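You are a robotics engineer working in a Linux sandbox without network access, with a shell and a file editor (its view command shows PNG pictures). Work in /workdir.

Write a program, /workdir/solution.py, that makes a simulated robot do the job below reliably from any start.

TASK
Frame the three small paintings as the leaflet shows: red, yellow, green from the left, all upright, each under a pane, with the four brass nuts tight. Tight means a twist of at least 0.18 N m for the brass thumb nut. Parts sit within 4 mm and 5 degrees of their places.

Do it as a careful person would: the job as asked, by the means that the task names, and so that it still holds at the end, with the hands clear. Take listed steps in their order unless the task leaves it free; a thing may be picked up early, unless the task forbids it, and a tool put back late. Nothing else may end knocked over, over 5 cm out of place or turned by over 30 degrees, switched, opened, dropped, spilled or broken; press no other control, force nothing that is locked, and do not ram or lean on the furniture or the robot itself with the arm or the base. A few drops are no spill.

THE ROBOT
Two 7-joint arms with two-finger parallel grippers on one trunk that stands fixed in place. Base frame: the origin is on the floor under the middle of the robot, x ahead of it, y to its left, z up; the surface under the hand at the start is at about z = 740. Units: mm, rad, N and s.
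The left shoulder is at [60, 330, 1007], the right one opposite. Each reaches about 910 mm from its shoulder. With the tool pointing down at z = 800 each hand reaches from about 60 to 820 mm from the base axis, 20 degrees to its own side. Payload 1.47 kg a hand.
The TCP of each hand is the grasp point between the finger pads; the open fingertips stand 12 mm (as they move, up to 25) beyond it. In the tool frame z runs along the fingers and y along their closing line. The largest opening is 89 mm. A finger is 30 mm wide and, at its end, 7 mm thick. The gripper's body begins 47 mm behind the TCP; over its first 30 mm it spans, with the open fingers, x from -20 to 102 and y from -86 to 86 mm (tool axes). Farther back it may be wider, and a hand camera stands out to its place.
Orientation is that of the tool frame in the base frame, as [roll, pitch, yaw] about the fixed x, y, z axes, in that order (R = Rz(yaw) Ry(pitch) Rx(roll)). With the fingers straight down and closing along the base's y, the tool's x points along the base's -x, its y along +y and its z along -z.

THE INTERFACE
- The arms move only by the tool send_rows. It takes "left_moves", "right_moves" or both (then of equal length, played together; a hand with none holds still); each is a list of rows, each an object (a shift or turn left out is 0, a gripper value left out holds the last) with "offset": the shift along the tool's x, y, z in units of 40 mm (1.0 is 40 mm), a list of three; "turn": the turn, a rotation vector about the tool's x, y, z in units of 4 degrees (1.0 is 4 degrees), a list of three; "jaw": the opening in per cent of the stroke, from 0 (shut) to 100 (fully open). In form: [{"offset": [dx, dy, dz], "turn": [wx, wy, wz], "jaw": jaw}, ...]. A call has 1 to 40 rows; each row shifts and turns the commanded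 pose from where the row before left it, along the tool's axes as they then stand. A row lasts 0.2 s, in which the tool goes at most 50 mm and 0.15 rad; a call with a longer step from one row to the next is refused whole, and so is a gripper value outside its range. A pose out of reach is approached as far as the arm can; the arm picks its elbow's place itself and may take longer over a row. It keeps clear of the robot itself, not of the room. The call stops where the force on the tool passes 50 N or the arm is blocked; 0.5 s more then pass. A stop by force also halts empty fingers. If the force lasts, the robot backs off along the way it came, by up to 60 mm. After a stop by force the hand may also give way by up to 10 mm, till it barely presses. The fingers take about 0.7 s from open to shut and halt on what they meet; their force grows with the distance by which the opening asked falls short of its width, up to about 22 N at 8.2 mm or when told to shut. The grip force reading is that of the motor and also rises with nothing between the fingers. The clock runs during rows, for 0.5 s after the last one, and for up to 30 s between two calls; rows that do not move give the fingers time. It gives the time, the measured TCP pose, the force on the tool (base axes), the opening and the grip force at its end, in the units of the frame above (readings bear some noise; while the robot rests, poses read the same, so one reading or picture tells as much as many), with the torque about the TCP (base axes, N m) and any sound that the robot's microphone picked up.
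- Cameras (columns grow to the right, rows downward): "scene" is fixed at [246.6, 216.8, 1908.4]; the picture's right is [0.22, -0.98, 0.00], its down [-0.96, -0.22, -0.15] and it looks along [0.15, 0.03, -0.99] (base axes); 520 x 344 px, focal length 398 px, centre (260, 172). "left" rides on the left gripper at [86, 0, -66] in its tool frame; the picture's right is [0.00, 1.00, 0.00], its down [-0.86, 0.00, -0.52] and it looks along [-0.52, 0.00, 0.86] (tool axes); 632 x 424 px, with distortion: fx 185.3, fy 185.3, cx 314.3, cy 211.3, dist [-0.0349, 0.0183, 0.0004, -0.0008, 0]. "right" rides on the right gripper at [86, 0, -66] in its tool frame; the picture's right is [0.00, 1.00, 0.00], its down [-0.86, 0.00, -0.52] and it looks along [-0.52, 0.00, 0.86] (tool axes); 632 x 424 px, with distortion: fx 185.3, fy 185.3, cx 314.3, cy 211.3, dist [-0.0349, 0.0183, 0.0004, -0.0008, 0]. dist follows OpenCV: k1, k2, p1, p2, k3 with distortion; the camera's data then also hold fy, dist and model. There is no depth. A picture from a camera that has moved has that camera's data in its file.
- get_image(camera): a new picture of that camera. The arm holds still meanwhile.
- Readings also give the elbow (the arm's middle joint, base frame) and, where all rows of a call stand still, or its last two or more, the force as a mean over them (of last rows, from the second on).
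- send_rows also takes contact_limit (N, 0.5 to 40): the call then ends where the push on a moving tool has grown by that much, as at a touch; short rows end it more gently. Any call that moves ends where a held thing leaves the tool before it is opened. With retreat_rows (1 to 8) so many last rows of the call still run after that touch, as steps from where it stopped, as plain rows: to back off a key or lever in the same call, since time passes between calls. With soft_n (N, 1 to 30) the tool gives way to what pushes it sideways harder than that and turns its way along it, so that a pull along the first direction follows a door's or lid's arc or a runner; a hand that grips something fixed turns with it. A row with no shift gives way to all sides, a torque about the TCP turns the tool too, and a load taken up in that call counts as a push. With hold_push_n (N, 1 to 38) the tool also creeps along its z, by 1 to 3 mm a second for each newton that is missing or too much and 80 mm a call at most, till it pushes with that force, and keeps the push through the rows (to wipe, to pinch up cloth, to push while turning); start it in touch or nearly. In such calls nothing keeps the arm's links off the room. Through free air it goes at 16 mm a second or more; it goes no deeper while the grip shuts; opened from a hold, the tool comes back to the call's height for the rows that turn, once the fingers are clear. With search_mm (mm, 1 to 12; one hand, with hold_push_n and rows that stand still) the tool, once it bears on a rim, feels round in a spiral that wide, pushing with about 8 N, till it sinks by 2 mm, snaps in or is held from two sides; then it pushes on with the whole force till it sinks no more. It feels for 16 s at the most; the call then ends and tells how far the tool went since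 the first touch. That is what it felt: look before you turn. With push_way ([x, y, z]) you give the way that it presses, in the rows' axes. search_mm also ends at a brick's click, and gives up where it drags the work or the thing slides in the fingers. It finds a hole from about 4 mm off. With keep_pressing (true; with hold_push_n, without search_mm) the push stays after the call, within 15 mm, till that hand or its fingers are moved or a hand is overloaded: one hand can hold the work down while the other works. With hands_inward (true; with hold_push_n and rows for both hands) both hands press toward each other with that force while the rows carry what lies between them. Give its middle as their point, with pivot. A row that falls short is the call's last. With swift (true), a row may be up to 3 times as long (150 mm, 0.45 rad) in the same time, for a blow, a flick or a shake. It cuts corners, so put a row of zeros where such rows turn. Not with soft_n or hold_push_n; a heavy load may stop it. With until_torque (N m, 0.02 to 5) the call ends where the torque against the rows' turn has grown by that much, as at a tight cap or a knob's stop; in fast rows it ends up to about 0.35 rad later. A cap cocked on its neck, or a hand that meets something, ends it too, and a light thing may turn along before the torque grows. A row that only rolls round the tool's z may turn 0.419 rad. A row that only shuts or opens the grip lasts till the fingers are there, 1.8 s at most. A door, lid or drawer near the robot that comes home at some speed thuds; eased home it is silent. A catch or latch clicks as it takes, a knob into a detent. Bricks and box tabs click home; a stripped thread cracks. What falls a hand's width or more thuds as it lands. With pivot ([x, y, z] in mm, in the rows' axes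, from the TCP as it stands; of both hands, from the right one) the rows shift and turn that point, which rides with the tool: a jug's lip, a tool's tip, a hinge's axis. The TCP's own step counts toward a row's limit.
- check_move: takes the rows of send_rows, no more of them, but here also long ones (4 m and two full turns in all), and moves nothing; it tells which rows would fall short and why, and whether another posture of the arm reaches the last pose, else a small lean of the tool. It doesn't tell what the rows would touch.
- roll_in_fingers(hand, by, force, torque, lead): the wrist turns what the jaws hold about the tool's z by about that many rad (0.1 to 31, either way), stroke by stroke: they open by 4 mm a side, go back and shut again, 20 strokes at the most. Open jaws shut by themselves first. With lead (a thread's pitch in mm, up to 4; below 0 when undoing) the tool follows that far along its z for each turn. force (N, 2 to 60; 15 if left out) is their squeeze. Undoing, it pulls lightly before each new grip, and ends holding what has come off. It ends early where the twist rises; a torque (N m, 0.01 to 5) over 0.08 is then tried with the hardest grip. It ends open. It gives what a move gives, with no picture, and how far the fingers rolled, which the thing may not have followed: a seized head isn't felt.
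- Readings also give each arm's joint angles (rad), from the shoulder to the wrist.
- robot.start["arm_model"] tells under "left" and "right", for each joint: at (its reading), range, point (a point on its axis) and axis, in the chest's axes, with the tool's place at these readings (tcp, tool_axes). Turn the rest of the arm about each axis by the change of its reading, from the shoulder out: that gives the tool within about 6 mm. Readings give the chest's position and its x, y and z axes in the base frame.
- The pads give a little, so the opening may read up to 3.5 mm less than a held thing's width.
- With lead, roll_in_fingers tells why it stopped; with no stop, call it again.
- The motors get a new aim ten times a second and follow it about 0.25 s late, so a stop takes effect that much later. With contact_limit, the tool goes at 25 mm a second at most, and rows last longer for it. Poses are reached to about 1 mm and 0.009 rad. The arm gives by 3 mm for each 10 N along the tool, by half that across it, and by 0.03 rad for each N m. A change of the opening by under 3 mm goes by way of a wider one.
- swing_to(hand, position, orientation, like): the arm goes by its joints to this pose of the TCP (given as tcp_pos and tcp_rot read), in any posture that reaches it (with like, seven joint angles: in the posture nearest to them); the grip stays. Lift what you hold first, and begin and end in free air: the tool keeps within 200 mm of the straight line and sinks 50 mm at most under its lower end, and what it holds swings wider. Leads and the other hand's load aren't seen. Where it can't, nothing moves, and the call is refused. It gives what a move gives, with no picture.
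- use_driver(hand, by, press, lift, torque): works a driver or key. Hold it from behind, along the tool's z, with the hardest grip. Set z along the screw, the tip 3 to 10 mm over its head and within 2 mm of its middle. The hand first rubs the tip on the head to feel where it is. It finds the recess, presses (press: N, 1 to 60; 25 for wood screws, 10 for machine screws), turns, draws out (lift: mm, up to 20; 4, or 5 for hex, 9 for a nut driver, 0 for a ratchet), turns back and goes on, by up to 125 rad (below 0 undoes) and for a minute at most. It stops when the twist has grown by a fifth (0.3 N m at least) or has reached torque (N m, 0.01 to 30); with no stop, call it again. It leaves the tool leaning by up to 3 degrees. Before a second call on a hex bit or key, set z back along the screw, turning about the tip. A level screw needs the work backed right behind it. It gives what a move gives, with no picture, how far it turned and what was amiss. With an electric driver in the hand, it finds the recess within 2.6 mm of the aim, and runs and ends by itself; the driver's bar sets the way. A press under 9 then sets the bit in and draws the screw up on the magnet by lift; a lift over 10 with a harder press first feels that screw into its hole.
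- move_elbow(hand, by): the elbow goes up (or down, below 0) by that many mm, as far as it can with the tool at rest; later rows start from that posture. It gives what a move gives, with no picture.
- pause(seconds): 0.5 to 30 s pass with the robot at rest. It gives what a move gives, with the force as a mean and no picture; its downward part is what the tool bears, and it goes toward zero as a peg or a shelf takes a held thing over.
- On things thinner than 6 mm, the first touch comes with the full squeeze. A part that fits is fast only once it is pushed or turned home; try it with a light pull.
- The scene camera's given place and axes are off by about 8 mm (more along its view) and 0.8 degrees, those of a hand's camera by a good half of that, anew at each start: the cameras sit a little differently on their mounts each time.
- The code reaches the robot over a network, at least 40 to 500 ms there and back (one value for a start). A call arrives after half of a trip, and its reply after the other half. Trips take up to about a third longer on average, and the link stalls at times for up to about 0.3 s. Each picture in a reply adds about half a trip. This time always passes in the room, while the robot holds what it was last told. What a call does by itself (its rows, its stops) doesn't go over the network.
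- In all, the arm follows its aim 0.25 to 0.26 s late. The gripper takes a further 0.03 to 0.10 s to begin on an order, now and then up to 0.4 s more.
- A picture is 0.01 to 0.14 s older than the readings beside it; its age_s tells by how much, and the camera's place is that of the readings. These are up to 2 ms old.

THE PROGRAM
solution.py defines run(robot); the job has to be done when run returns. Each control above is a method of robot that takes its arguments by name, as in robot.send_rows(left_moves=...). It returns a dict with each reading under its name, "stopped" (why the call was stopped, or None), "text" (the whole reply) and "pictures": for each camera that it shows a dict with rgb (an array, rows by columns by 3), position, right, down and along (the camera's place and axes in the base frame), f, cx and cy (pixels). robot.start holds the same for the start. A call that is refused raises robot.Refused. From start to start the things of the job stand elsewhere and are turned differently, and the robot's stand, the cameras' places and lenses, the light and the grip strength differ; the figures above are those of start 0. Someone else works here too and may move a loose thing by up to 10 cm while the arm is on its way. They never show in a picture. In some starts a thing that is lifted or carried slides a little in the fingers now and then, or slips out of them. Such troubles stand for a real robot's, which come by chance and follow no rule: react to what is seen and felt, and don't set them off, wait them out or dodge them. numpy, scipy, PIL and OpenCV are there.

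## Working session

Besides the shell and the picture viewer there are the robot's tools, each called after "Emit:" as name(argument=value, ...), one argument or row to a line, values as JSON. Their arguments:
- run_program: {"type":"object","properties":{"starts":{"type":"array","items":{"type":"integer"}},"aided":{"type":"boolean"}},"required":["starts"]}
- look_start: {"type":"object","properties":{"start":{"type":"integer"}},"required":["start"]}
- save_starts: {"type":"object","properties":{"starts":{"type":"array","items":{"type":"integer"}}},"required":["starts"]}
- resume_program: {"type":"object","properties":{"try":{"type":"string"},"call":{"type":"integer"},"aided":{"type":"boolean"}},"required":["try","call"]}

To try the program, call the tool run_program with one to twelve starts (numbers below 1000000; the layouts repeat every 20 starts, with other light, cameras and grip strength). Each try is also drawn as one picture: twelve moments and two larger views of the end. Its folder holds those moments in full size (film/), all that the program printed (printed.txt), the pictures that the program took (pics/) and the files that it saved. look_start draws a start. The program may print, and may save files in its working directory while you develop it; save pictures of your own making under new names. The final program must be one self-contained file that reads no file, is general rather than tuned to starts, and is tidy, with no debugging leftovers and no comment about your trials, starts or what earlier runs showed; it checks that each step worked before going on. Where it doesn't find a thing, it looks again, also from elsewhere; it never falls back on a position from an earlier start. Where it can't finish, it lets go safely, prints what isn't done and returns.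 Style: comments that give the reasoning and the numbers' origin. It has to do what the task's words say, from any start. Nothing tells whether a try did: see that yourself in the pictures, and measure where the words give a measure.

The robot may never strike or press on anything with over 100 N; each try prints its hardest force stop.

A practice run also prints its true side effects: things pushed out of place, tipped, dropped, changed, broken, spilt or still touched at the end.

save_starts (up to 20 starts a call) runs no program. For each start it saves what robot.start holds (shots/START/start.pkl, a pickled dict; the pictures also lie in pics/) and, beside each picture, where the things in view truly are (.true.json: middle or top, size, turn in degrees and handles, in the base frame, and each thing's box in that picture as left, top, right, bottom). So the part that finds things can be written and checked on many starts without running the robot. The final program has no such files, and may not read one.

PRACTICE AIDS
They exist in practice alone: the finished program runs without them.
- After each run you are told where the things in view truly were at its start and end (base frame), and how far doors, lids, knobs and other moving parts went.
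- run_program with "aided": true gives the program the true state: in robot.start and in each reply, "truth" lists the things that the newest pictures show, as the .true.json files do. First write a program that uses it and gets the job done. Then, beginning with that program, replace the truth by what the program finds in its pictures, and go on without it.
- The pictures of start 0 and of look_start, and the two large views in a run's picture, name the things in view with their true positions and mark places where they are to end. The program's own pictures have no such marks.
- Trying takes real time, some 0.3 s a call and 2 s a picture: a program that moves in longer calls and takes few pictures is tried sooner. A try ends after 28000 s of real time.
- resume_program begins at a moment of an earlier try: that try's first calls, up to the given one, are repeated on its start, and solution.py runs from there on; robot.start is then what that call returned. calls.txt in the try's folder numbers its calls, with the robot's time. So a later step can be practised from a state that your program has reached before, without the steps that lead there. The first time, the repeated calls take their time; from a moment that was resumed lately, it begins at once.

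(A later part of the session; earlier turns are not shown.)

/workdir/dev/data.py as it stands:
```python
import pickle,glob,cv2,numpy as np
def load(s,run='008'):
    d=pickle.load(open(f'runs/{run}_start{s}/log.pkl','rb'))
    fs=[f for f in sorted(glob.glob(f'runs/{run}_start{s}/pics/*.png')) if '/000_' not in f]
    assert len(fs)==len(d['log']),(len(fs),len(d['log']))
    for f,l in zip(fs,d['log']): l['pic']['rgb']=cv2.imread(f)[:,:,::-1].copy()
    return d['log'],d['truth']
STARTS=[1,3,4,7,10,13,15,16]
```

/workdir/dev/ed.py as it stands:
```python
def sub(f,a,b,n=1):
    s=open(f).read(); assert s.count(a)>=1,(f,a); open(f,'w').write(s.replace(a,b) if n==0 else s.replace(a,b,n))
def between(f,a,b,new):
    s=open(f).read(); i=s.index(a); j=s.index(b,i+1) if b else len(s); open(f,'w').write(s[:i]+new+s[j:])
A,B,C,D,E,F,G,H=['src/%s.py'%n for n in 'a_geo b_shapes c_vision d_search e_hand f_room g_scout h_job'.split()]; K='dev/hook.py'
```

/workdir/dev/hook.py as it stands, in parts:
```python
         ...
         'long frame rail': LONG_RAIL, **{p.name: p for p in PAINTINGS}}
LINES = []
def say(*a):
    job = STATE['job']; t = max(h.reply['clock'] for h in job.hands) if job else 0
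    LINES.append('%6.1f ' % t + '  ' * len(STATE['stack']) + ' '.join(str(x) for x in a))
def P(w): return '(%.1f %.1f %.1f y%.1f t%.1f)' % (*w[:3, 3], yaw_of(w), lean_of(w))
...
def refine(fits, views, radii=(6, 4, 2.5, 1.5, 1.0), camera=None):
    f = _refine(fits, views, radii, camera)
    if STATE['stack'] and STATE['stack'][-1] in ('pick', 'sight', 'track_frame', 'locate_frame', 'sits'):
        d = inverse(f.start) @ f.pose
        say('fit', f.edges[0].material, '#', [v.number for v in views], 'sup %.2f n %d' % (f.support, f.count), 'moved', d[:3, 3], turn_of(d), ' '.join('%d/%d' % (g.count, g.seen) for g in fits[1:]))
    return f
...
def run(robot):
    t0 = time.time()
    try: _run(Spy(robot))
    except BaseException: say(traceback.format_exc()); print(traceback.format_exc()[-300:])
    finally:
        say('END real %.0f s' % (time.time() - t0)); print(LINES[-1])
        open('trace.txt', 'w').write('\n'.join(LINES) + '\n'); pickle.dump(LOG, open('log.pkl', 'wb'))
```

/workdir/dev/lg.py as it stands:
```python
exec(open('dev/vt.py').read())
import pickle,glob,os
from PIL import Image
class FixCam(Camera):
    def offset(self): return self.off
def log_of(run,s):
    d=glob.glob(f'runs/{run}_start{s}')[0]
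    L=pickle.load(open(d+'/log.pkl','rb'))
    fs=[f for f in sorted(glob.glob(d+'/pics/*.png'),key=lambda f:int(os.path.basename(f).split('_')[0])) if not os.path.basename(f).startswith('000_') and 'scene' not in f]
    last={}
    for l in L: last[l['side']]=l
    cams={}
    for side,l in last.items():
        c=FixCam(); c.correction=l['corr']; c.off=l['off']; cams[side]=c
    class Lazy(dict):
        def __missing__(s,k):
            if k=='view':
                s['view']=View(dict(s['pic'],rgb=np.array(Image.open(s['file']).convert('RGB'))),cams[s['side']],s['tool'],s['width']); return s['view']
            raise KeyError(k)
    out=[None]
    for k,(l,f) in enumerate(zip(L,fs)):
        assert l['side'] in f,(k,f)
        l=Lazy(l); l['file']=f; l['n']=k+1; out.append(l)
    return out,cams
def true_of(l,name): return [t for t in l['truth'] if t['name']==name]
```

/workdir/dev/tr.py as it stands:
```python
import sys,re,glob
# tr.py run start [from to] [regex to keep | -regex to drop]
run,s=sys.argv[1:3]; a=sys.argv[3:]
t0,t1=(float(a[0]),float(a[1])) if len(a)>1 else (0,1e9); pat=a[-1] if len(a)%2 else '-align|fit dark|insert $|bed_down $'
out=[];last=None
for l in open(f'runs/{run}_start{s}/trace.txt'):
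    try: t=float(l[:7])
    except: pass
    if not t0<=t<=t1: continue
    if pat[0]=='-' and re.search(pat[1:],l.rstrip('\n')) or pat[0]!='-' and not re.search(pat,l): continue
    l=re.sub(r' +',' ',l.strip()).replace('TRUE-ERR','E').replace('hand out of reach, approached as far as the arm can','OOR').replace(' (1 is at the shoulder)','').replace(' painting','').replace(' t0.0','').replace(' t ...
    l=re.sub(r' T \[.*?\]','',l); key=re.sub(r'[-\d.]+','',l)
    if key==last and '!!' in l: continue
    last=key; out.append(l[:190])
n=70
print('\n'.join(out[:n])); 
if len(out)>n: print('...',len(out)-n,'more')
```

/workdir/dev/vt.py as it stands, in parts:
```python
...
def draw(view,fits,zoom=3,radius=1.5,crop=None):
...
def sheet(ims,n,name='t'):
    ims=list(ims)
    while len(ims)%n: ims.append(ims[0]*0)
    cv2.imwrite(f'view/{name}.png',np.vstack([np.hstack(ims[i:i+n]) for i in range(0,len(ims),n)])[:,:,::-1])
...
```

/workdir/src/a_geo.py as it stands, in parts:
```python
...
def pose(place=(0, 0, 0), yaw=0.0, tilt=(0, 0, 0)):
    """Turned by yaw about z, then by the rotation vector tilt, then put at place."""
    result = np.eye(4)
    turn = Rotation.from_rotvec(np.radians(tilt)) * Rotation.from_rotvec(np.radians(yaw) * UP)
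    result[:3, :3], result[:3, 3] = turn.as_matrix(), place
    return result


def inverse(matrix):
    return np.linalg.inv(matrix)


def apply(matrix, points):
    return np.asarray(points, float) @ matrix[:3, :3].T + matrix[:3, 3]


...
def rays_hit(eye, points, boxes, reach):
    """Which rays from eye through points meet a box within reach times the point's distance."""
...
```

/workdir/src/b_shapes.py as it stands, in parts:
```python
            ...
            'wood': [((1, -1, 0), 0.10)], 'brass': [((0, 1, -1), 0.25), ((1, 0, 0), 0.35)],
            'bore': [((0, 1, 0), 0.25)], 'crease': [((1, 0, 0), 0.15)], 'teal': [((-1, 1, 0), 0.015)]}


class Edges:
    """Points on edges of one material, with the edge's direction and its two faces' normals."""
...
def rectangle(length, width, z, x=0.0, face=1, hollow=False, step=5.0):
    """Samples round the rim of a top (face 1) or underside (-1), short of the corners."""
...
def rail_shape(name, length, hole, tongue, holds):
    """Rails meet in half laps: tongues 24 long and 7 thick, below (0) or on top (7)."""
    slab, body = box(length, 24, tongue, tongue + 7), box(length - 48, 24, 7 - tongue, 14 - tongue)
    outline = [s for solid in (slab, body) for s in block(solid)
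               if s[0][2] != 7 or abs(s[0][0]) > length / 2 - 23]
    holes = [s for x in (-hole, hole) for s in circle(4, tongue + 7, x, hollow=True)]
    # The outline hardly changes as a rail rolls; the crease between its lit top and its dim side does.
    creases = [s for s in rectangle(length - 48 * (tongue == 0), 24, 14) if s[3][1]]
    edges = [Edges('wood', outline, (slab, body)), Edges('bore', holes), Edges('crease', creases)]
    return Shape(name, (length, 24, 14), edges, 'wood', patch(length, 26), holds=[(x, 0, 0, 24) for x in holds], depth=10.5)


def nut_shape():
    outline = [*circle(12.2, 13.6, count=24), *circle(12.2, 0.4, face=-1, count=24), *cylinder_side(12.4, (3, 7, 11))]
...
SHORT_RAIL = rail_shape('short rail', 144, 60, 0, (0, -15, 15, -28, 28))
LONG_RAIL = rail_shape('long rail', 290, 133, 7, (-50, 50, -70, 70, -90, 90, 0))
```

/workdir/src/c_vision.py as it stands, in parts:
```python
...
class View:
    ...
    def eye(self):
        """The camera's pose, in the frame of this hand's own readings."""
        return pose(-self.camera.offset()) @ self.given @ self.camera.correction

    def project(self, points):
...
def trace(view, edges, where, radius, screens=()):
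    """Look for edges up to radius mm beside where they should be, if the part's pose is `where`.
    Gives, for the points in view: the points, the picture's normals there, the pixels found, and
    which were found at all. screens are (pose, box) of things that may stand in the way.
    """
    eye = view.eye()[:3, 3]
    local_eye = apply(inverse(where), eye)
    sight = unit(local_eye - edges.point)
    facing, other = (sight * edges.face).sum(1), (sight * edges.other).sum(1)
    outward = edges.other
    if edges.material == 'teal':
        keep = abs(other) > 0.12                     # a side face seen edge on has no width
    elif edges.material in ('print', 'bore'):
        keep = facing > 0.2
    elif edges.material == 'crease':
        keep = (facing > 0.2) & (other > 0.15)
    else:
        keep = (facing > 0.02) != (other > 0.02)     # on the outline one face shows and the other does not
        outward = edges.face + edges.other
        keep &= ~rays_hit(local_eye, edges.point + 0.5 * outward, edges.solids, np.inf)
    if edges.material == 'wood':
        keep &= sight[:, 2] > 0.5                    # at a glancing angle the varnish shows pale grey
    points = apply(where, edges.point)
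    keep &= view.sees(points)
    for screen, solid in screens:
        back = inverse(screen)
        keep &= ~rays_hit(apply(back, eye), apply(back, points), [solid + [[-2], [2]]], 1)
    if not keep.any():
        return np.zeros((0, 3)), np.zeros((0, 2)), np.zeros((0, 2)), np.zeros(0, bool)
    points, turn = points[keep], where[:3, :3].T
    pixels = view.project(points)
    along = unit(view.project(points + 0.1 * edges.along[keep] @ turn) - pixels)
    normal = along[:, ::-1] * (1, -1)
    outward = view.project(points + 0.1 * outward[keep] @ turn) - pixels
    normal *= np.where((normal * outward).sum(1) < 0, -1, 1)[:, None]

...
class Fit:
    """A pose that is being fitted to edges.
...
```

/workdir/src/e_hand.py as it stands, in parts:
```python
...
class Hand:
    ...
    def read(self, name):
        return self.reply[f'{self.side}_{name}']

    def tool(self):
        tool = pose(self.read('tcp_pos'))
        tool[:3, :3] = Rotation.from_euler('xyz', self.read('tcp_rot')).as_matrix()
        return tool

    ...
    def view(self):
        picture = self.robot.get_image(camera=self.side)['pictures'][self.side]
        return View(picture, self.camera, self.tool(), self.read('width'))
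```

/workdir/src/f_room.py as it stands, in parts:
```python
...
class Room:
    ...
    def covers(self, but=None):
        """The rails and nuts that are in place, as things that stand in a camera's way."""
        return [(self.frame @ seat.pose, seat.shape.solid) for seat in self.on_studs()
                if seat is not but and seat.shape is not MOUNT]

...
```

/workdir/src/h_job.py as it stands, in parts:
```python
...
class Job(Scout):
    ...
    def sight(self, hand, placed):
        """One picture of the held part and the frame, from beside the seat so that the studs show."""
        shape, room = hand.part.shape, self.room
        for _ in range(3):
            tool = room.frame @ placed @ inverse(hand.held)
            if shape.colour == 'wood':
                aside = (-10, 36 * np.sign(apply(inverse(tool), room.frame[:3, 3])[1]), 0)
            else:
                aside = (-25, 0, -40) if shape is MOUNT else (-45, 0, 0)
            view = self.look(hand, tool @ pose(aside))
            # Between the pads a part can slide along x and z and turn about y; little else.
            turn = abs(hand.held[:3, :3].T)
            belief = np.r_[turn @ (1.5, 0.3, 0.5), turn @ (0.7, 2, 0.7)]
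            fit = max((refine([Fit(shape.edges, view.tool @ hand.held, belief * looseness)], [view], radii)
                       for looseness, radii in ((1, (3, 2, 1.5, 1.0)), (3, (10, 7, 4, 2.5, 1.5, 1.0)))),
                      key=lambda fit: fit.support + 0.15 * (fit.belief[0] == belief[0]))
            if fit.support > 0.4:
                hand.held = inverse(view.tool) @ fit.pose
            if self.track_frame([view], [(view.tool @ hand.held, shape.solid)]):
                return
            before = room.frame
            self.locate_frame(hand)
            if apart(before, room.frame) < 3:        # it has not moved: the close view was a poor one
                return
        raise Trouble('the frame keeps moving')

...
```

```bash
cd /workdir && python dev/tr.py 017 15 735 1070 '-align|fit dark|fit brass|inspect' | cut -c1-170
```

```text
735.1 fit wood # [71, 72] sup 0.79 n 111 moved [-0.18 -1.15 -0.47] [ 0. -0.2 -0.06]
735.1 sits -> True
735.1 fill ===== long rail [ 0. -60. 28.]
749.1 measure # [73, 74] (624.7 611.9 754.0 y1.3 t0.2) sup 0.81 n 344 E [-0.3 -0.1 -0. ] yaw 0.3
749.1 pick left cost 1.5 grip (50.0 0.0 29.1 y180.0) goal (512.1 241.5 768.2 y-91.4) seat j [-0.515, 0.833, -0.016, 1.056, 0.014, 1.251, -0.497]
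757.5 fit wood # [75] sup 0.39 n 41 moved [-0.17 0.89 -0.13] [-0.04 0.34 -0.4 ]
761.9 feel -> left 0.1 of 13.7 tips 758.0 part F [0.2, 0.1, 1.0]
763.2 jaw -> 0: w 24.0 f 28 tips 757.5 F [-0.2, 0.3, -0.2]
764.5 insert
769.6 fit wood # [76] sup 0.62 n 35 moved [ 1.37 -0.18 -0.14] [0.15 0.09 0.15]
769.6 fit wood # [76] sup 0.61 n 35 moved [ 1.4 -0.29 -0.59] [-0.08 -0.13 0.18]
769.6 track_frame -> True (572.6 240.3 740.2 y-91.5) E [0.6 0.3 0.2] yaw -0.5
769.6 sight -> (547.9 249.0 811.9 y-91.6 t0.2) E [-0.1 -1. -0.1] yaw -0.6 elbow [193.0, 329.7, 1273.0]
779.1 feel -> left 15.4 of 19.0 tips 786.3 part [512.3 242.6 782.4] F [-0.2, -0.1, 1.2] stop
788.4 feel -> left 15.7 of 19.2 tips 786.4 part [513.1 242.6 782.5] F [-0.1, -0.6, 0.0] stop
791.8 fit wood # [77] sup 0.61 n 34 moved [ 1.5 0.02 -0.11] [-0.16 -0.31 -0.07]
791.8 fit wood # [77] sup 0.60 n 34 moved [ 1.53 -0.08 -0.38] [-0.84 -0.46 -0.1 ]
791.8 track_frame -> True (572.8 239.9 740.2 y-91.6) E [ 0.8 -0.1 0.2] yaw -0.6
791.8 sight -> (549.4 248.7 809.4 y-92.0 t0.2) E [-0.6 -3.3 -0.6] yaw -0.0 elbow [197.2, 330.9, 1270.5]
798.5 feel -> left 15.7 of 19.4 tips 786.2 part [513.3 241.6 782.3] F [0.2, -0.8, -0.6] stop
805.4 feel -> left 15.6 of 19.5 tips 786.1 part [513.1 241.4 782.2] F [-0.2, 1.2, -0.4] stop
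812.3 feel -> left 15.5 of 19.5 tips 786.1 part [512.3 242.1 782.1] F [-0.4, 0.0, 1.1] stop
813.2 locate_frame left
824.5 fit ivory # [78, 79] sup 0.96 n 243 moved [-0.56 -0.22 0. ] [-0. -0. 0.44]
824.5 track_frame -> True (572.2 240.2 740.2 y-91.3) E [0.2 0.2 0.2] yaw -0.3
834.1 fit wood # [80] sup 0.65 n 37 moved [ 0.58 -0.02 -0.08] [ 0.13 0.06 -0.09]
834.1 fit wood # [80] sup 0.65 n 37 moved [ 0.59 0.07 -0.27] [ 0.61 -0.03 -0.08]
834.1 track_frame -> True (572.6 240.3 740.2 y-91.6) E [0.6 0.3 0.2] yaw -0.6
834.1 sight -> (549.8 249.5 811.0 y-91.3 t0.4) E [-0.2 -3.5 -1. ] yaw -0.3 elbow [195.3, 326.4, 1271.2]
845.5 feel -> left 15.7 of 19.8 tips 786.4 part [512.4 241.6 782.3] F [0.1, 0.1, 0.3] stop
850.2 feel -> left 15.5 of 19.1 tips 786.2 part [513.1 242.4 782.2] F [0.1, -0.7, 1.0] stop
860.6 feel -> left 15.0 of 18.7 tips 786.1 part [512.3 240.8 782. ] F [-0.8, -0.7, 0.7] stop
864.0 fit wood # [81] sup 0.62 n 38 moved [ 0.97 0.04 -0.12] [-0.05 0.05 -0.1 ]
864.0 fit wood # [81] sup 0.60 n 36 moved [ 0.99 0.04 -0.4 ] [-0.03 -0.09 -0.1 ]
864.0 track_frame -> True (572.6 239.9 740.2 y-91.6) E [ 0.6 -0.1 0.2] yaw -0.6
864.0 sight -> (548.8 249.6 809.1 y-91.6 t0.3) E [-0.2 -4.4 -0.9] yaw 0.4 elbow [193.6, 324.8, 1274.2]
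871.9 feel -> left 15.5 of 19.5 tips 786.2 part [513.7 241. 782.1] F [0.3, -0.8, -0.5] stop
880.0 feel -> left 15.1 of 19.2 tips 786.1 part [512.8 242.3 781.9] F [-0.6, -0.4, 0.4] stop
884.6 feel -> left 14.9 of 19.3 tips 786.0 part [512. 241.3 781.7] F [0.4, 0.6, 2.3] stop
888.1 feel -> left 15.9 of 19.7 tips 786.6 part [513. 241.8 782.6] F [0.2, -1.3, 0.0] stop
889.1 TROUBLE the long rail does not go into its place
889.1 set_down (698.0 224.0 740.0 y90.0)
900.7 feel -> left 6.1 of 16.0 tips 743.4 part [697.5 224.4 739.3] F [0.3, 0.1, -0.8] stop
901.8 jaw -> 36: w 35.8 f 0 tips 744.1 F [-0.4, -0.2, -0.1]
901.8 fill ===== long rail [ 0. -60. 28.]
920.5 measure # [82, 83] (697.4 220.0 740.1 y89.7 t1.0) sup 0.95 n 399 E [0.5 0. 0.1] yaw -0.3
920.5 pick left cost 1.5 grip (-50.0 0.0 29.1 y0.0) goal (512.6 241.7 768.2 y-91.6) seat j [0.037, 1.002, 0.34, 0.803, -0.291, 1.374, -1.292]
924.8 fit wood # [84] sup 0.87 n 91 moved [-0.02 0.08 -0.11] [-0.02 0.1 0.03]
929.3 feel -> left -1.0 of 13.5 tips 743.2 part F [-0.5, -0.3, 0.6]
930.6 jaw -> 0: w 24.1 f 28 tips 742.1 F [-0.7, 0.2, 0.9]
932.0 insert
939.4 fit wood # [85] sup 0.58 n 31 moved [ 0.03 0.08 -0.25] [-0.08 -0.35 -0.08]
939.4 fit wood # [85] sup 0.56 n 31 moved [-1.31 0.19 -0.97] [ 0.44 -0.09 -0.07]
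939.4 track_frame -> True (572.4 239.7 740.2 y-91.5) E [ 0.4 -0.3 0.2] yaw -0.5
939.4 sight -> (548.5 231.5 809.0 y-92.3 t0.4) E [-0.5 -0.4 0. ] yaw -0.3 tilt 1 elbow [181.1, 306.3, 1278.9]
948.3 feel -> left 1.6 of 19.8 tips 771.4 part [512.5 240.8 768.8] F [-0.3, 0.2, 1.2] stop
949.4 jaw -> 36: w 35.7 f 0 tips 772.0 F [-0.9, 1.2, 0.3]
956.4 fit wood # [86, 87] sup 1.00 n 175 moved [ 0. -3.58 -4.87] [ 0. -0.04 -0.13]
956.4 sits -> False
962.6 measure # [88, 89] (513.0 240.8 768.7 y-91.6 t2.3) sup 0.69 n 288 E [-0.3 -0.2 -0.3] yaw -0.6
962.6 fill ===== long rail [ 0. 60. 28.]
980.6 measure # [90, 91] (713.1 685.0 751.6 y-6.8 t11.9) sup 0.87 n 302 E [ 0.3 0.4 -0.5] yaw 0.2 tilt 12
980.6 TROUBLE no hand can bring the long rail to its place
980.6 fill ===== long rail [ 0. 60. 28.]
999.0 untwist left [-0.23, 1.031, -0.564, 0.77, 0.476, 1.435, 2.283]
1002.5 measure # [92, 93] (713.2 685.1 752.1 y-6.9 t10.7) sup 0.80 n 305 E [ 0.3 0.3 -0. ] yaw 0.1 tilt 12
1002.5 pick left cost 7.5 grip (-90.0 0.0 29.1 y180.0) goal (632.4 238.2 768.2 y-91.5) seat j [-0.541, 0.953, -0.073, 0.819, 0.056, 1.372, 2.419]
1013.6 fit wood # [94] sup 0.79 n 70 moved [-0.72 -0.1 -0.14] [-0.04 0.01 -0.01]
1019.2 feel -> left 0.2 of 12.7 tips 751.4 part F [-0.1, 0.3, 0.7]
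1020.5 jaw -> 0: w 24.4 f 28 tips 751.9 F [0.3, -0.4, -0.6]
... 13 more
```

```bash
cd /workdir && python dev/tr.py 017 1 630 760 '-fit dark' | cut -c1-200 | head -30; python dev/tr.py 017 7 135 200 '-fit dark' | cut -c1-200 | head -22
```

```text
644.5 measure # [68, 69] (584.6 403.4 754.3 y-0.3 t0.2) sup 1.00 n 348 E [-0.4 0.4 0.3] yaw -0.3
644.5 pick left cost 1.2 grip (-41.0 0.0 24.1 y90.0) goal (621.9 126.6 764.0 y89.3) seat j [-0.555, 0.138, 0.38, 2.126, -0.065, 0.887, -1.735]
648.1 fit ivory # [70] sup 1.00 n 134 moved [ 0.17 -0.29 -0.17] [ 0.02 0. -0.01]
651.5 align 3.4s miss 0.80 [-0.14 -0.57 -0.2 ] [-0.1 0.06 0.14]
653.1 feel -> left 0.9 of 7.0 tips 755.5 part F [1.2, 0.2, 0.2]
654.1 align 1.0s miss 0.73 [-0.22 0.5 0.4 ] [-0.1 0.06 0.14]
655.4 jaw -> 0: w 35.8 f 22 tips 753.1 F [0.2, -0.7, 0.6]
656.6 TROUBLE the window mount slipped out of the left hand
656.6 fill ===== window mount [ 0. 0. 24.]
656.6 inspect left window mount (583.8 402.7 748.0 y-0.4)
666.1 !! left stopped in row 1 (left hand): the held thing left the tool; the commanded pose is now the measured one [] [-0.483, 0.37, 0.335, 2.159, -0.202, 0.646, -1.585] (542.7 403.7 786.1
666.1 TROUBLE the left hand met something on its way
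666.1 fill ===== window mount [ 0. 0. 24.]
666.1 inspect left window mount (583.8 402.7 748.0 y-0.4)
679.9 measure # [71, 72] (583.1 402.9 754.5 y-0.6 t0.2) sup 1.00 n 348 E [ 0.1 -0.1 0.5] yaw -0.6
679.9 pick left cost 1.2 grip (-41.0 0.0 24.1 y90.0) goal (621.9 126.6 764.0 y89.3) seat j [-0.433, 0.497, 0.342, 1.662, -0.192, 1.016, -1.604]
685.3 fit ivory # [73] sup 1.00 n 133 moved [ 0.33 -0.2 -0.28] [ 0.03 -0. 0.04]
687.6 align 2.3s miss 0.53 [ 0.28 -0.21 -0.23] [ 0.1 -0.05 -0.17]
689.2 feel -> left -0.5 of 7.0 tips 754.5 part F [0.0, -0.4, -0.5]
692.3 align 3.1s miss 0.73 [-0.1 0.47 0.08] [-0.18 0.35 -0.16]
693.4 jaw -> 0: w 36.0 f 22 tips 754.2 F [0.7, -0.4, 2.0]
694.6 insert
699.5 fit ivory # [74] sup 0.95 n 95 moved [ 0.01 -0.33 -0.37] [ 0.06 -0.36 -0.22]
699.5 fit ivory # [74] sup 0.95 n 95 moved [ 0.01 -0.33 -0.37] [ 0.06 -0.36 -0.22]
699.5 fit brass # [74] sup 0.92 n 110 moved [-0.18 0.31 0. ] [0. 0. 0.04]
699.5 track_frame -> True (622.3 126.8 740.0 y-90.7) E [ 0.3 -0.2 0. ] yaw -0.7
699.5 sight -> (598.0 128.1 808.6 y89.1 t0.6) E [0. 0.1 0.6] yaw 0.1 tilt 1 elbow [247.3, 272.6, 1228.4]
704.2 align 2.0s miss 1.60 [-0.15 0.18 -0. ] [ 0.44 -0.12 0.1 ]
707.2 feel -> left 2.5 of 30.8 tips 765.3 part [622.6 126.5 764.9] F [-0.8, -0.1, -0.9] stop
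708.2 jaw -> 48: w 48.4 f 0 tips 766.7 F [-0.8, 0.0, -1.4]
150.0 measure # [17, 18] (539.6 -353.0 754.2 y-87.9 t0.2) sup 1.00 n 144 E [ 0.6 -0. 0.2] yaw 0.1
150.0 pick right cost 0.0 grip (0.0 0.0 24.8 y-90.0) goal (575.4 39.7 754.0 y-90.0) seat j [-0.084, 0.157, -0.086, 2.248, 0.021, 0.735, -0.183]
153.2 fit print # [19] sup 1.00 n 72 moved [-0.29 0.33 0.09] [ 0.25 0.01 -0.14]
155.6 align 2.4s miss 0.91 [-0.5 0.41 -0.5 ] [-0.13 0.11 -0.06]
157.2 feel -> left 0.2 of 6.7 tips 758.9 part F [-0.6, -0.4, -0.3]
158.2 align 1.0s miss 0.34 [-0.05 0.23 -0.1 ] [-0.13 0.11 -0.06]
159.7 jaw -> 0: w 0.1 f 22 tips 759.1 F [0.2, -0.4, 9.7]
161.8 jaw -> 66: w 66.0 f 0 tips 763.3 F [0.1, 0.3, 0.7]
161.8 TROUBLE the fingers did not close on the yellow as they should
161.8 fill ===== yellow [ 0. 0. 14.]
161.8 inspect right yellow (539.9 -352.7 754.3 y-88.1 t0.5)
175.9 measure # [20, 21] (541.7 -344.5 754.1 y-88.5 t0.3) sup 1.00 n 144 E [ 0.7 -0.5 0.1] yaw -0.5
175.9 pick right cost 0.0 grip (0.0 0.0 24.8 y-90.0) goal (575.4 39.7 754.0 y-90.0) seat j [0.052, 0.127, 0.019, 2.286, -0.005, 0.728, 0.04]
179.4 fit print # [22] sup 1.00 n 72 moved [-0.21 0.27 0.39] [0.23 0.05 0.04]
181.7 align 2.3s miss 1.59 [-0.49 -0.08 -1.07] [ 0.34 -0.13 -0.07]
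183.3 feel -> left 0.2 of 7.3 tips 758.9 part F [1.2, -1.0, -0.2]
183.3 align 0.0s miss 1.02 [-0.53 -0.71 -0.17] [-0.02 0.1 -0.07]
185.0 jaw -> 0: w 51.9 f 28 tips 756.6 F [-0.5, 0.3, 0.0]
186.2 insert
190.5 fit print # [23] sup 1.00 n 46 moved [ 0.06 -0.05 -0.11] [-0.17 0.21 -0.1 ]
190.5 fit print # [23] sup 1.00 n 46 moved [ 0.06 -0.08 -0.13] [-0.19 0.28 -0.11]
190.5 fit brass # [23] sup 0.63 n 168 moved [ 0.02 -0.11 -0. ] [ 0. -0. -0.04]
```

```bash
cd /workdir && cat dev/vt.py | head -45; cat > /tmp/a.py <<'E'
exec(open('dev/lg.py').read())
L,cams=log_of('017',15)
ims=[]
for n in (76,77,81,85):
    l=L[n]; v=l['view']; w=v.tool@l['held'][1]
    f=Fit(LONG_RAIL.edges,w,[0.01]*6); refine([f],[v],(3,))
    ims.append(draw(v,[f],4,3,None) if 0 else draw(v,[f],zoom=4,radius=3))
print([i.shape for i in ims])
sheet(ims,2)
E
python /tmp/a.py
```

```text
import sys,time; sys.path.insert(0,'dev')
from data import *; import build
exec(compile(build.source(),'sol','exec'))
np.set_printoptions(precision=2,suppress=True,linewidth=200)
SH={'frame back':FRAME,'window mount':MOUNT,'acrylic pane':PANE,'brass thumb nut':NUT,'short frame rail':SHORT_RAIL,'long frame rail':LONG_RAIL,**{p.name:p for p in PAINTINGS}}
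def toolpose(read,side):
    T=np.eye(4); T[:3,:3]=Rotation.from_euler('xyz',read[side+'_tcp_rot']).as_matrix(); T[:3,3]=read[side+'_tcp_pos']; return T
def views_of(s,run='008'):
    L,T=load(s,run); cams={'left':Camera(),'right':Camera()}
    for l in L: l['view']=View(l['pic'],cams[l['side']],toolpose(l['read'],l['side']),l['read'][l['side']+'_width'])
    return L,T,cams
def tpose(t):
    return pose((*t['centre'][:2],t['centre'][2]-t['size'][2]/2),t['yaw'])
def draw(view,fits,zoom=3,radius=1.5,crop=None):
    im=cv2.resize(view.lens['rgb'],None,fx=zoom,fy=zoom,interpolation=cv2.INTER_CUBIC); allp=[]
    for f in fits:
        for e in f.edges:
            P,n,q,ok=trace(view,e,f.pose,radius,f.screens)
            if not len(P): continue
            px=view.project(P); allp.append(px)
            for a,b,g,nn in zip(px,q,ok,n):
                c=(0,0,255) if not g else (0,255,0) if abs((a-b)@nn)<.7 else (255,0,255)
                cv2.circle(im,tuple((((a+.5)*zoom-.5)*16).astype(int).tolist()),20,c,-1,cv2.LINE_AA,4)
    if crop:
        c=(np.vstack(allp).mean(0)*zoom).astype(int) if allp else np.array([316,212])*zoom
        x=int(np.clip(c[0]-crop[0]//2,0,im.shape[1]-crop[0])); y=int(np.clip(c[1]-crop[1]//2,0,im.shape[0]-crop[1])); im=im[y:y+crop[1],x:x+crop[0]]
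    return im
def sheet(ims,n,name='t'):
    ims=list(ims)
    while len(ims)%n: ims.append(ims[0]*0)
    cv2.imwrite(f'view/{name}.png',np.vstack([np.hstack(ims[i:i+n]) for i in range(0,len(ims),n)])[:,:,::-1])
def desc(f): return '%s yaw %.2f tilt %s sup %.2f n %d'%(f.pose[:3,3],yaw_of(f.pose),tilt_of(f.pose)[:2],f.support,f.count)
def calib(L,T,cams,show=False):
    for side,names in(('left',('frame back','window mount')),('right',[p.name for p in PAINTINGS])):
        V=[l['view'] for l in L if l['side']==side and l['name'] in('cal','survey')]
        ts=[t for t in T if t['name'] in names]
        F=[Fit(SH[t['name']].edges,tpose(t),LEVEL) for t in ts]; t0=time.time()
        refine(F,V,(8,6,4,2.5,1.5,1,1),cams[side])
        if show:
            print(side,cams[side].correction[:3,3],turn_of(cams[side].correction),'%.1fs'%(time.time()-t0))
            for f,t in zip(F,ts): print('    ',t['name'][:6],f.pose[:3,3]-tpose(t)[:3,3],'%.2f'%((yaw_of(f.pose)-t['yaw']+180)%360-180),'%.2f'%f.support,f.count)
[(1696, 2528, 3), (1696, 2528, 3), (1696, 2528, 3), (1696, 2528, 3)]
```

```bash
cd /workdir && cat > /tmp/a.py <<'E'
exec(open('dev/lg.py').read())
L,cams=log_of('017',15)
ims=[]
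for n in (76,77,81,85):
    l=L[n]; v=l['view']; w=v.tool@l['held'][1]
    f=Fit(LONG_RAIL.edges,w,[0.01]*6); refine([f],[v],(3,))
    im=draw(v,[f],zoom=4,radius=3)
    c=(v.project(apply(w,[(145*np.sign(apply(inverse(w),v.eye()[:3,3])[0]),0,14)]))[0]*4).astype(int)
    y=max(0,c[1]-150); ims.append(im[y:y+550,c[0]-350:c[0]+350])
sheet(ims,2)
E
python /tmp/a.py
```

```text
(no output)
```

View /workdir/view/t.png

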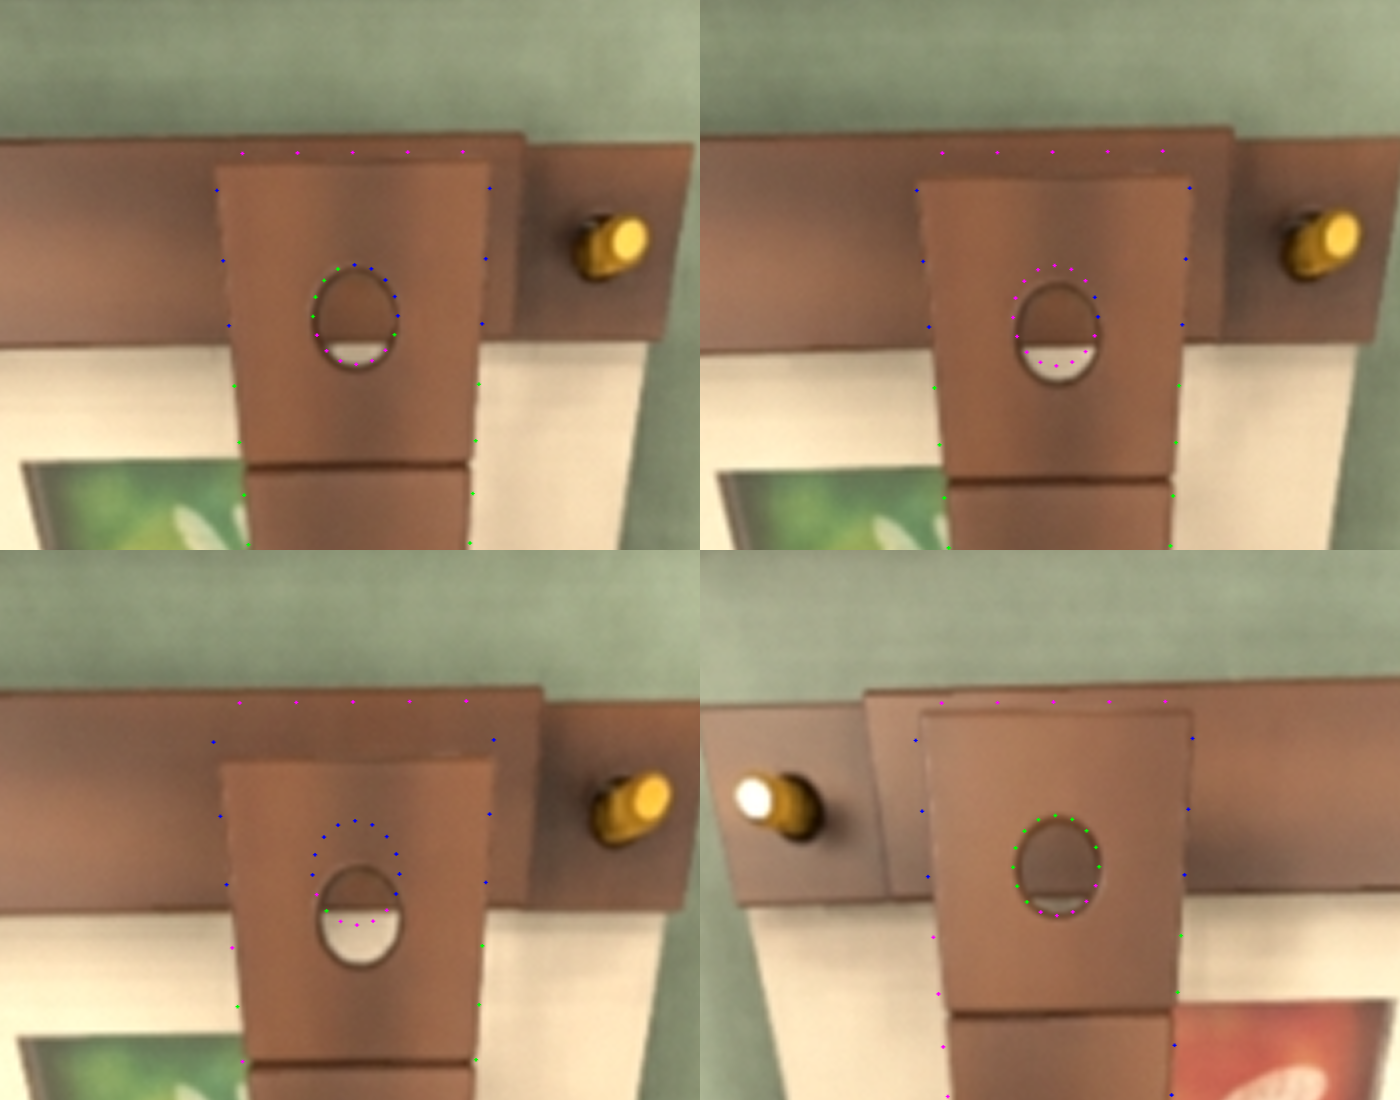

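```bash
cd /workdir && cat > /tmp/e.py <<'E'
exec(open('dev/ed.py').read())
sub(B,"""'crease': [((1, 0, 0), 0.15)], 'teal': [((-1, 1, 0), 0.015)]}""","""'crease': [((1, 0, 0), 0.15)],
            'seam': [((-1, 0, 0), 0.08)], 'teal': [((-1, 1, 0), 0.015)]}
LINES = 'seam', 'teal'       # these show as thin lines, the others as steps""")
sub(B,"""Edges('crease', creases)]
""","""Edges('crease', creases)]
    if tongue:
        # A dark groove across the top marks where a tongue begins, whatever lies behind the rail.
        edges.append(Edges('seam', [s for s in rectangle(length - 48, 24, 14, step=2) if s[3][0]]))
""")
sub(C,"edges.material in ('print', 'bore'):","edges.material in ('print', 'bore', 'seam'):")
sub(C,"""    for screen, solid in screens:
        back = inverse(screen)
        keep &= ~rays_hit(apply(back, eye), apply(back, points), [solid + [[-2], [2]]], 1)
""","""    # One rail does not show against another, so for these edges a screen behind is as bad as one in front.
    reach = np.inf if edges.material in ('wood', 'bore') else 1
    for screen, solid in screens:
        back = inverse(screen)
        keep &= ~rays_hit(apply(back, eye), apply(back, points), [solid + [[-2], [2]]], reach)
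""")
sub(C,"""    if edges.material == 'teal':
        value = sum""","""    if edges.material in LINES:
        value = sum""")
sub(H,"""            fit = max((refine([Fit(shape.edges, view.tool @ hand.held, belief * looseness)], [view], radii)""","""            behind = room.covers() if shape.colour == 'wood' else []
            fit = max((refine([Fit(shape.edges, view.tool @ hand.held, belief * looseness, behind)], [view], radii)""")
E
python /tmp/e.py; sed -i 's/^LINES = \[\]/OUT = []/; s/LINES\.append/OUT.append/; s/LINES\[-1\]/OUT[-1]/; s/join(LINES)/join(OUT)/' dev/hook.py; grep -n "LINES" dev/hook.py
cat > dev/w1.py <<'E'
exec(open('dev/lg.py').read())
import sys
for s in sys.argv[2:]:
    L,cams=log_of(sys.argv[1],s)
    for l in L[1:]:
        if not l['held'] or l['held'][0]!='long rail' or l['stack'][-1]!='sight': continue
        v=l['view']; held=l['held'][1]
        cov=[(l['frame']@p,{'short rail':SHORT_RAIL,'long rail':LONG_RAIL}[n].solid) for n,p in l['filled'] if 'rail' in n]
        turn=abs(held[:3,:3].T); belief=np.r_[turn@(1.5,.3,.5),turn@(.7,2,.7)]
        t=min(true_of(l,'long frame rail'),key=lambda t:np.linalg.norm(t['centre']-(v.tool@held)[:3,3]))
        out=[]
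        for off in (0,3,-6):
            w=v.tool@held@pose((off,0,0))
            fit=max((refine([Fit(LONG_RAIL.edges,w,belief*k,cov)],[v],r) for k,r in ((1,(3,2,1.5,1.)),(3,(10,7,4,2.5,1.5,1.)))),key=lambda f:f.support+.15*(f.belief[0]==belief[0]))
            e=apply(inverse(fit.pose),t['centre'])-(0,0,7)
            out.append('%s mv %.1f s%.2f'%(e.round(1),(inverse(v.tool@held)@fit.pose)[0,3],fit.support))
        P,n,q,ok=trace(v,LONG_RAIL.edges[3],fit.pose,1.0)
        print(s,l['n'],'%.0f'%held[0,3],' | '.join(out),ok.sum(),len(ok))
E
python dev/w1.py 017 0 1 2 4 7 13 15 16
```

```text
0 71 -49 [ 0.9  0.  -0.1] mv -1.0 s0.71 | [ 1.  -0.1 -0. ] mv -1.0 s0.71 | [ 1.  -0.1 -0.1] mv -1.0 s0.71 9 9
0 79 -51 [ 0.8 -0.3 -0.1] mv -0.9 s0.66 | [-3.1 -0.4 -0.2] mv 3.0 s0.56 | [0.7 0.1 0.5] mv -0.7 s0.70 9 9
1 93 -52 [ 1.1  0.1 -4. ] mv -0.9 s0.79 | [ 1.  -0.4 -3.3] mv -0.7 s0.81 | [ 1.  -0.6 -3.4] mv -0.7 s0.72 9 9
1 94 -52 [ 1.6 -0.3 -3.4] mv -0.7 s0.75 | [ 1.4 -0.3 -3.4] mv -0.5 s0.75 | [ 1.6 -0.4 -2.8] mv -0.7 s0.73 9 9
1 97 -52 [ 1.4  0.  -6.4] mv -1.0 s0.78 | [-2.6  0.1 -6.3] mv 3.0 s0.56 | [ 1.5 -0.  -6. ] mv -1.1 s0.75 9 9
1 98 -53 [ 1.1 -0.6 -3.3] mv -0.4 s0.78 | [ 1.  -0.6 -3.2] mv -0.3 s0.78 | [ 1.1 -0.5 -2.4] mv -0.4 s0.80 9 9
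1 106 -50 [ 1.4 -0.7  0.5] mv -0.9 s0.84 | [-2.5 -0.7  0.6] mv 3.0 s0.71 | [ 1.4 -0.7  0.7] mv -0.9 s0.84 9 9
2 71 -50 [ 1.3 -0.6  0.6] mv -0.5 s0.78 | [ 1.3 -0.9  0.6] mv -0.5 s0.76 | [ 1.3 -0.9  0.5] mv -0.5 s0.76 9 9
2 79 -50 [ 1.2 -0.4 -0.3] mv -1.0 s0.76 | [ 1.2 -1.  -0.5] mv -1.0 s0.76 | [ 1.3 -1.  -0.6] mv -1.0 s0.76 8 9
4 67 -50 [ 1.2  0.4 -0.2] mv -0.3 s0.74 | [-2.   0.3 -0.2] mv 3.0 s0.62 | [1.2 0.3 0.3] mv -0.2 s0.74 9 9
4 75 -50 [ 0.6  0.1 -0.3] mv -0.5 s0.69 | [-2.9  0.2 -0.3] mv 3.0 s0.60 | [ 7.4  0.1 -0.2] mv -7.3 s0.42 0 9
7 70 -50 [ 0.5  0.5 -0.4] mv -0.7 s0.87 | [ 0.5  0.7 -0.1] mv -0.7 s0.87 | [ 0.5  0.7 -0.1] mv -0.7 s0.87 9 9
7 78 -50 [ 1.   1.2 -0.5] mv -1.2 s0.82 | [-3.2  1.1 -0.6] mv 3.0 s0.71 | [ 1.   1.3 -0.3] mv -1.3 s0.85 9 9
13 76 -50 [ 0.4 -0.4 -0.3] mv -0.6 s0.85 | [ 0.4 -0.5  0.4] mv -0.5 s0.85 | [ 6.4 -0.4 -0.3] mv -6.6 s0.50 0 9
13 84 -50 [ 0.8 -0.   0.5] mv -1.0 s0.83 | [ 0.8 -0.2  0.7] mv -1.0 s0.83 | [ 6.9 -0.1  0.5] mv -7.1 s0.48 0 9
15 76 -49 [1.5 0.1 0.1] mv -1.2 s0.86 | [1.5 0.1 0.5] mv -1.1 s0.83 | [1.5 0.1 0.4] mv -1.1 s0.83 9 9
15 77 -48 [0.5 0.5 0.6] mv -2.3 s0.83 | [0.5 0.4 0.9] mv -2.3 s0.84 | [0.5 0.4 0.7] mv -2.3 s0.83 9 9
15 80 -46 [-2.9  0.2  1. ] mv -0.0 s0.68 | [-8.2  0.2  1. ] mv 5.3 s0.62 | [1.1 0.2 0.9] mv -4.0 s0.80 9 9
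15 81 -46 [-3.4  0.2  0.9] mv -0.0 s0.69 | [-7.7  0.2  0.9] mv 4.3 s0.66 | [1.  0.2 0.8] mv -4.4 s0.81 9 9
15 85 -50 [-1.5  0.5 -0. ] mv 1.1 s0.79 | [-1.5  0.5 -0.1] mv 1.1 s0.79 | [ 5.6  0.6 -0.1] mv -6.0 s0.53 0 9
15 95 90 [1.5 0.3 0.6] mv -1.4 s0.84 | [0.4 0.3 0.6] mv -0.4 s0.82 | [2.4 0.3 0.6] mv -2.3 s0.84 4 9
16 72 -50 [1.2 0.3 0.5] mv -1.1 s0.71 | [-3.8  0.4  0.4] mv 3.9 s0.56 | [7.1 0.3 0.5] mv -7.0 s0.41 0 9
16 80 -48 [1.1 0.1 0. ] mv -0.4 s0.63 | [-2.3  0.  -0. ] mv 3.0 s0.56 | [7.5 0.  0. ] mv -6.8 s0.42 0 9
```

```bash
cd /workdir && python dev/tr.py 017 1 880 1120 '-align|fit dark|fit brass|inspect|track' | cut -c1-170 | head -50
```

```text
883.8 feel -> left 14.1 of 20.7 tips 784.3 part [563.3 126.9 780.6] F [0.0, 0.5, 0.3] stop
889.0 feel -> left 15.1 of 20.0 tips 785.0 part [564.3 127.3 781.6] F [-0.7, 0.0, -1.4] stop
892.3 fit wood # [94] sup 0.53 n 28 moved [-0.07 0. -0.13] [-0.04 -0.32 0.12]
892.3 fit wood # [94] sup 0.53 n 28 moved [ 0.11 -0.02 -1.18] [-0.33 -0.86 0.1 ]
892.3 sight -> (601.3 136.9 809.4 y-90.1 t0.6) E [0.3 1. 3.4] yaw -0.1 tilt 3 elbow [268.8, 302.7, 1218.2]
900.4 feel -> left 3.9 of 19.8 tips 773.7 part [562. 126.6 770.6] F [1.0, 0.0, 0.0] stop
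903.1 feel -> left 3.6 of 5.3 tips 773.6 part [561.6 126.6 770.3] F [0.5, 0.0, 1.4] stop
911.4 feel -> left 4.1 of 19.1 tips 773.6 part [561.4 127.2 770.6] F [0.7, 0.2, -0.7] stop
913.5 feel -> left 4.0 of 4.0 tips 773.5 part [561.9 127.4 770.5] F [-1.9, 0.7, 3.2]
919.9 feel -> left 3.9 of 19.8 tips 773.6 part [563.3 127.4 770.6] F [0.0, 0.5, 0.4] stop
922.1 feel -> left 3.9 of 4.8 tips 773.8 part [561.8 128.2 770.3] F [-1.0, -0.5, 1.5] stop
923.1 locate_frame left
925.2 untwist left [-0.024, 0.424, 0.585, 1.735, -0.279, 1.07, -0.927]
936.3 fit ivory # [95, 96] sup 0.98 n 296 moved [ 0.05 -0.73 0. ] [-0. -0. -0.1]
941.6 untwist left [-0.162, -0.454, -0.473, 2.384, -0.218, 1.18, -0.506]
946.9 fit wood # [97] sup 0.51 n 26 moved [-0.56 -0.02 -0.12] [-0.01 -0.39 -0.15]
946.9 fit wood # [97] sup 0.56 n 29 moved [-0.41 0.02 -1.29] [-0.31 -0.92 -0.2 ]
946.9 sight -> (601.0 135.0 810.4 y-90.6 t0.4) E [-0. 1. 6.4] yaw 0.4 tilt 4 elbow [264.0, 294.2, 1223.9]
958.1 feel -> left 5.1 of 19.9 tips 774.5 part [562.5 128. 771.8] F [-0.2, -0.7, -0.2] stop
960.6 feel -> left 5.3 of 6.1 tips 774.5 part [561.9 127.8 771.8] F [-0.8, -0.3, 1.1] stop
966.6 feel -> left 6.1 of 20.0 tips 775.9 part [562.7 127.6 772.7] F [-0.9, -0.5, -0.3] stop
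969.3 feel -> left 4.8 of 6.7 tips 774.6 part [562.1 128.1 771.7] F [-0.1, -1.1, -0.1] stop
974.5 feel -> left 5.9 of 18.3 tips 775.5 part [561.3 127.3 772.5] F [1.0, -0.6, -1.0] stop
977.0 feel -> left 4.8 of 7.2 tips 774.3 part [561.3 127.2 771.4] F [1.1, 0.0, 0.5] stop
980.3 fit wood # [98] sup 0.61 n 31 moved [ 0.2 -0.15 -0.29] [ 0.15 1.7 -0.03]
980.3 fit wood # [98] sup 0.59 n 30 moved [ 0.28 -0.23 -1.54] [0.11 1.16 0. ]
980.3 sight -> (599.6 136.7 810.3 y-90.5 t1.9) E [0.6 0.4 3.3] yaw -0.5 elbow [262.7, 295.0, 1222.7]
986.3 feel -> left 15.4 of 18.7 tips 787.3 part [563.6 126.9 782. ] F [-1.5, 1.2, 0.4] stop
997.9 feel -> left 2.9 of 19.0 tips 774.8 part [561.2 127.8 769.9] F [0.7, 0.7, 3.0] stop
999.9 feel -> left 3.0 of 4.1 tips 774.8 part [561.1 128.1 769.7] F [-1.6, -0.7, 4.2]
1011.6 feel -> left 2.7 of 19.4 tips 774.8 part [561. 126.8 769.5] F [-0.1, 0.5, 0.5] stop
1012.6 jaw -> 36: w 36.4 f 0 tips 775.6 F [0.5, 0.2, 0.1]
1019.2 fit wood # [99, 100] sup 0.99 n 191 moved [-0.05 -6.95 -6.27] [ 0. -0.76 0.47]
1019.2 sits -> False
1025.0 measure # [101, 102] (560.4 126.7 767.9 y-90.7 t3.0) sup 0.61 n 233 E [-0.2 0.7 -1.1] yaw 0.3
1025.0 fill ===== long rail [ 0. 60. 28.]
1025.0 untwist left [-0.019, 0.173, 0.501, 2.019, -0.094, 0.976, -1.047]
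1043.2 measure # [103, 104] (584.3 511.0 754.2 y-0.3 t0.2) sup 0.80 n 332 E [-0.8 0.9 0.2] yaw -0.3
1043.2 pick left cost 1.5 grip (50.0 0.0 29.1 y180.0) goal (682.4 126.0 768.0 y-90.7) seat j [-0.098, 0.524, -0.379, 1.604, 0.213, 1.058, -0.559]
1049.5 fit wood # [105] sup 0.40 n 42 moved [-0.13 1.29 -0.13] [-0.02 0.67 -0.6 ]
1054.5 feel -> left 0.6 of 12.9 tips 758.3 part F [0.2, -0.6, 0.4]
1055.7 jaw -> 0: w 23.9 f 22 tips 757.4 F [0.2, 0.3, -0.7]
1057.0 insert
1061.8 fit wood # [106] sup 0.63 n 31 moved [-0.15 -0.03 -0.07] [-0.08 -0.16 0.09]
1061.8 fit wood # [106] sup 0.66 n 33 moved [ 0.12 -0.51 -0.86] [-3.26 -0.79 -0.05]
1061.8 sight -> (647.7 133.7 806.4 y-90.1 t0.4) E [ 0.6 0.7 -0.6] yaw -0.1 tilt 1 elbow [270.4, 245.8, 1199.7]
1070.7 feel -> left 7.5 of 19.7 tips 777.9 part [682.1 125.9 773.9] F [0.1, 0.6, -0.8] stop
1073.4 feel -> left 1.9 of 7.9 tips 772.3 part [682.2 127. 768.8] F [1.1, -0.1, 0.9]
1074.4 jaw -> 36: w 35.8 f 0 tips 772.1 F [-0.4, -0.3, 0.1]
1080.9 fit wood # [107, 108] sup 0.86 n 162 moved [ 0. -0.95 -3.76] [ 0. -0.43 -0.51]
```

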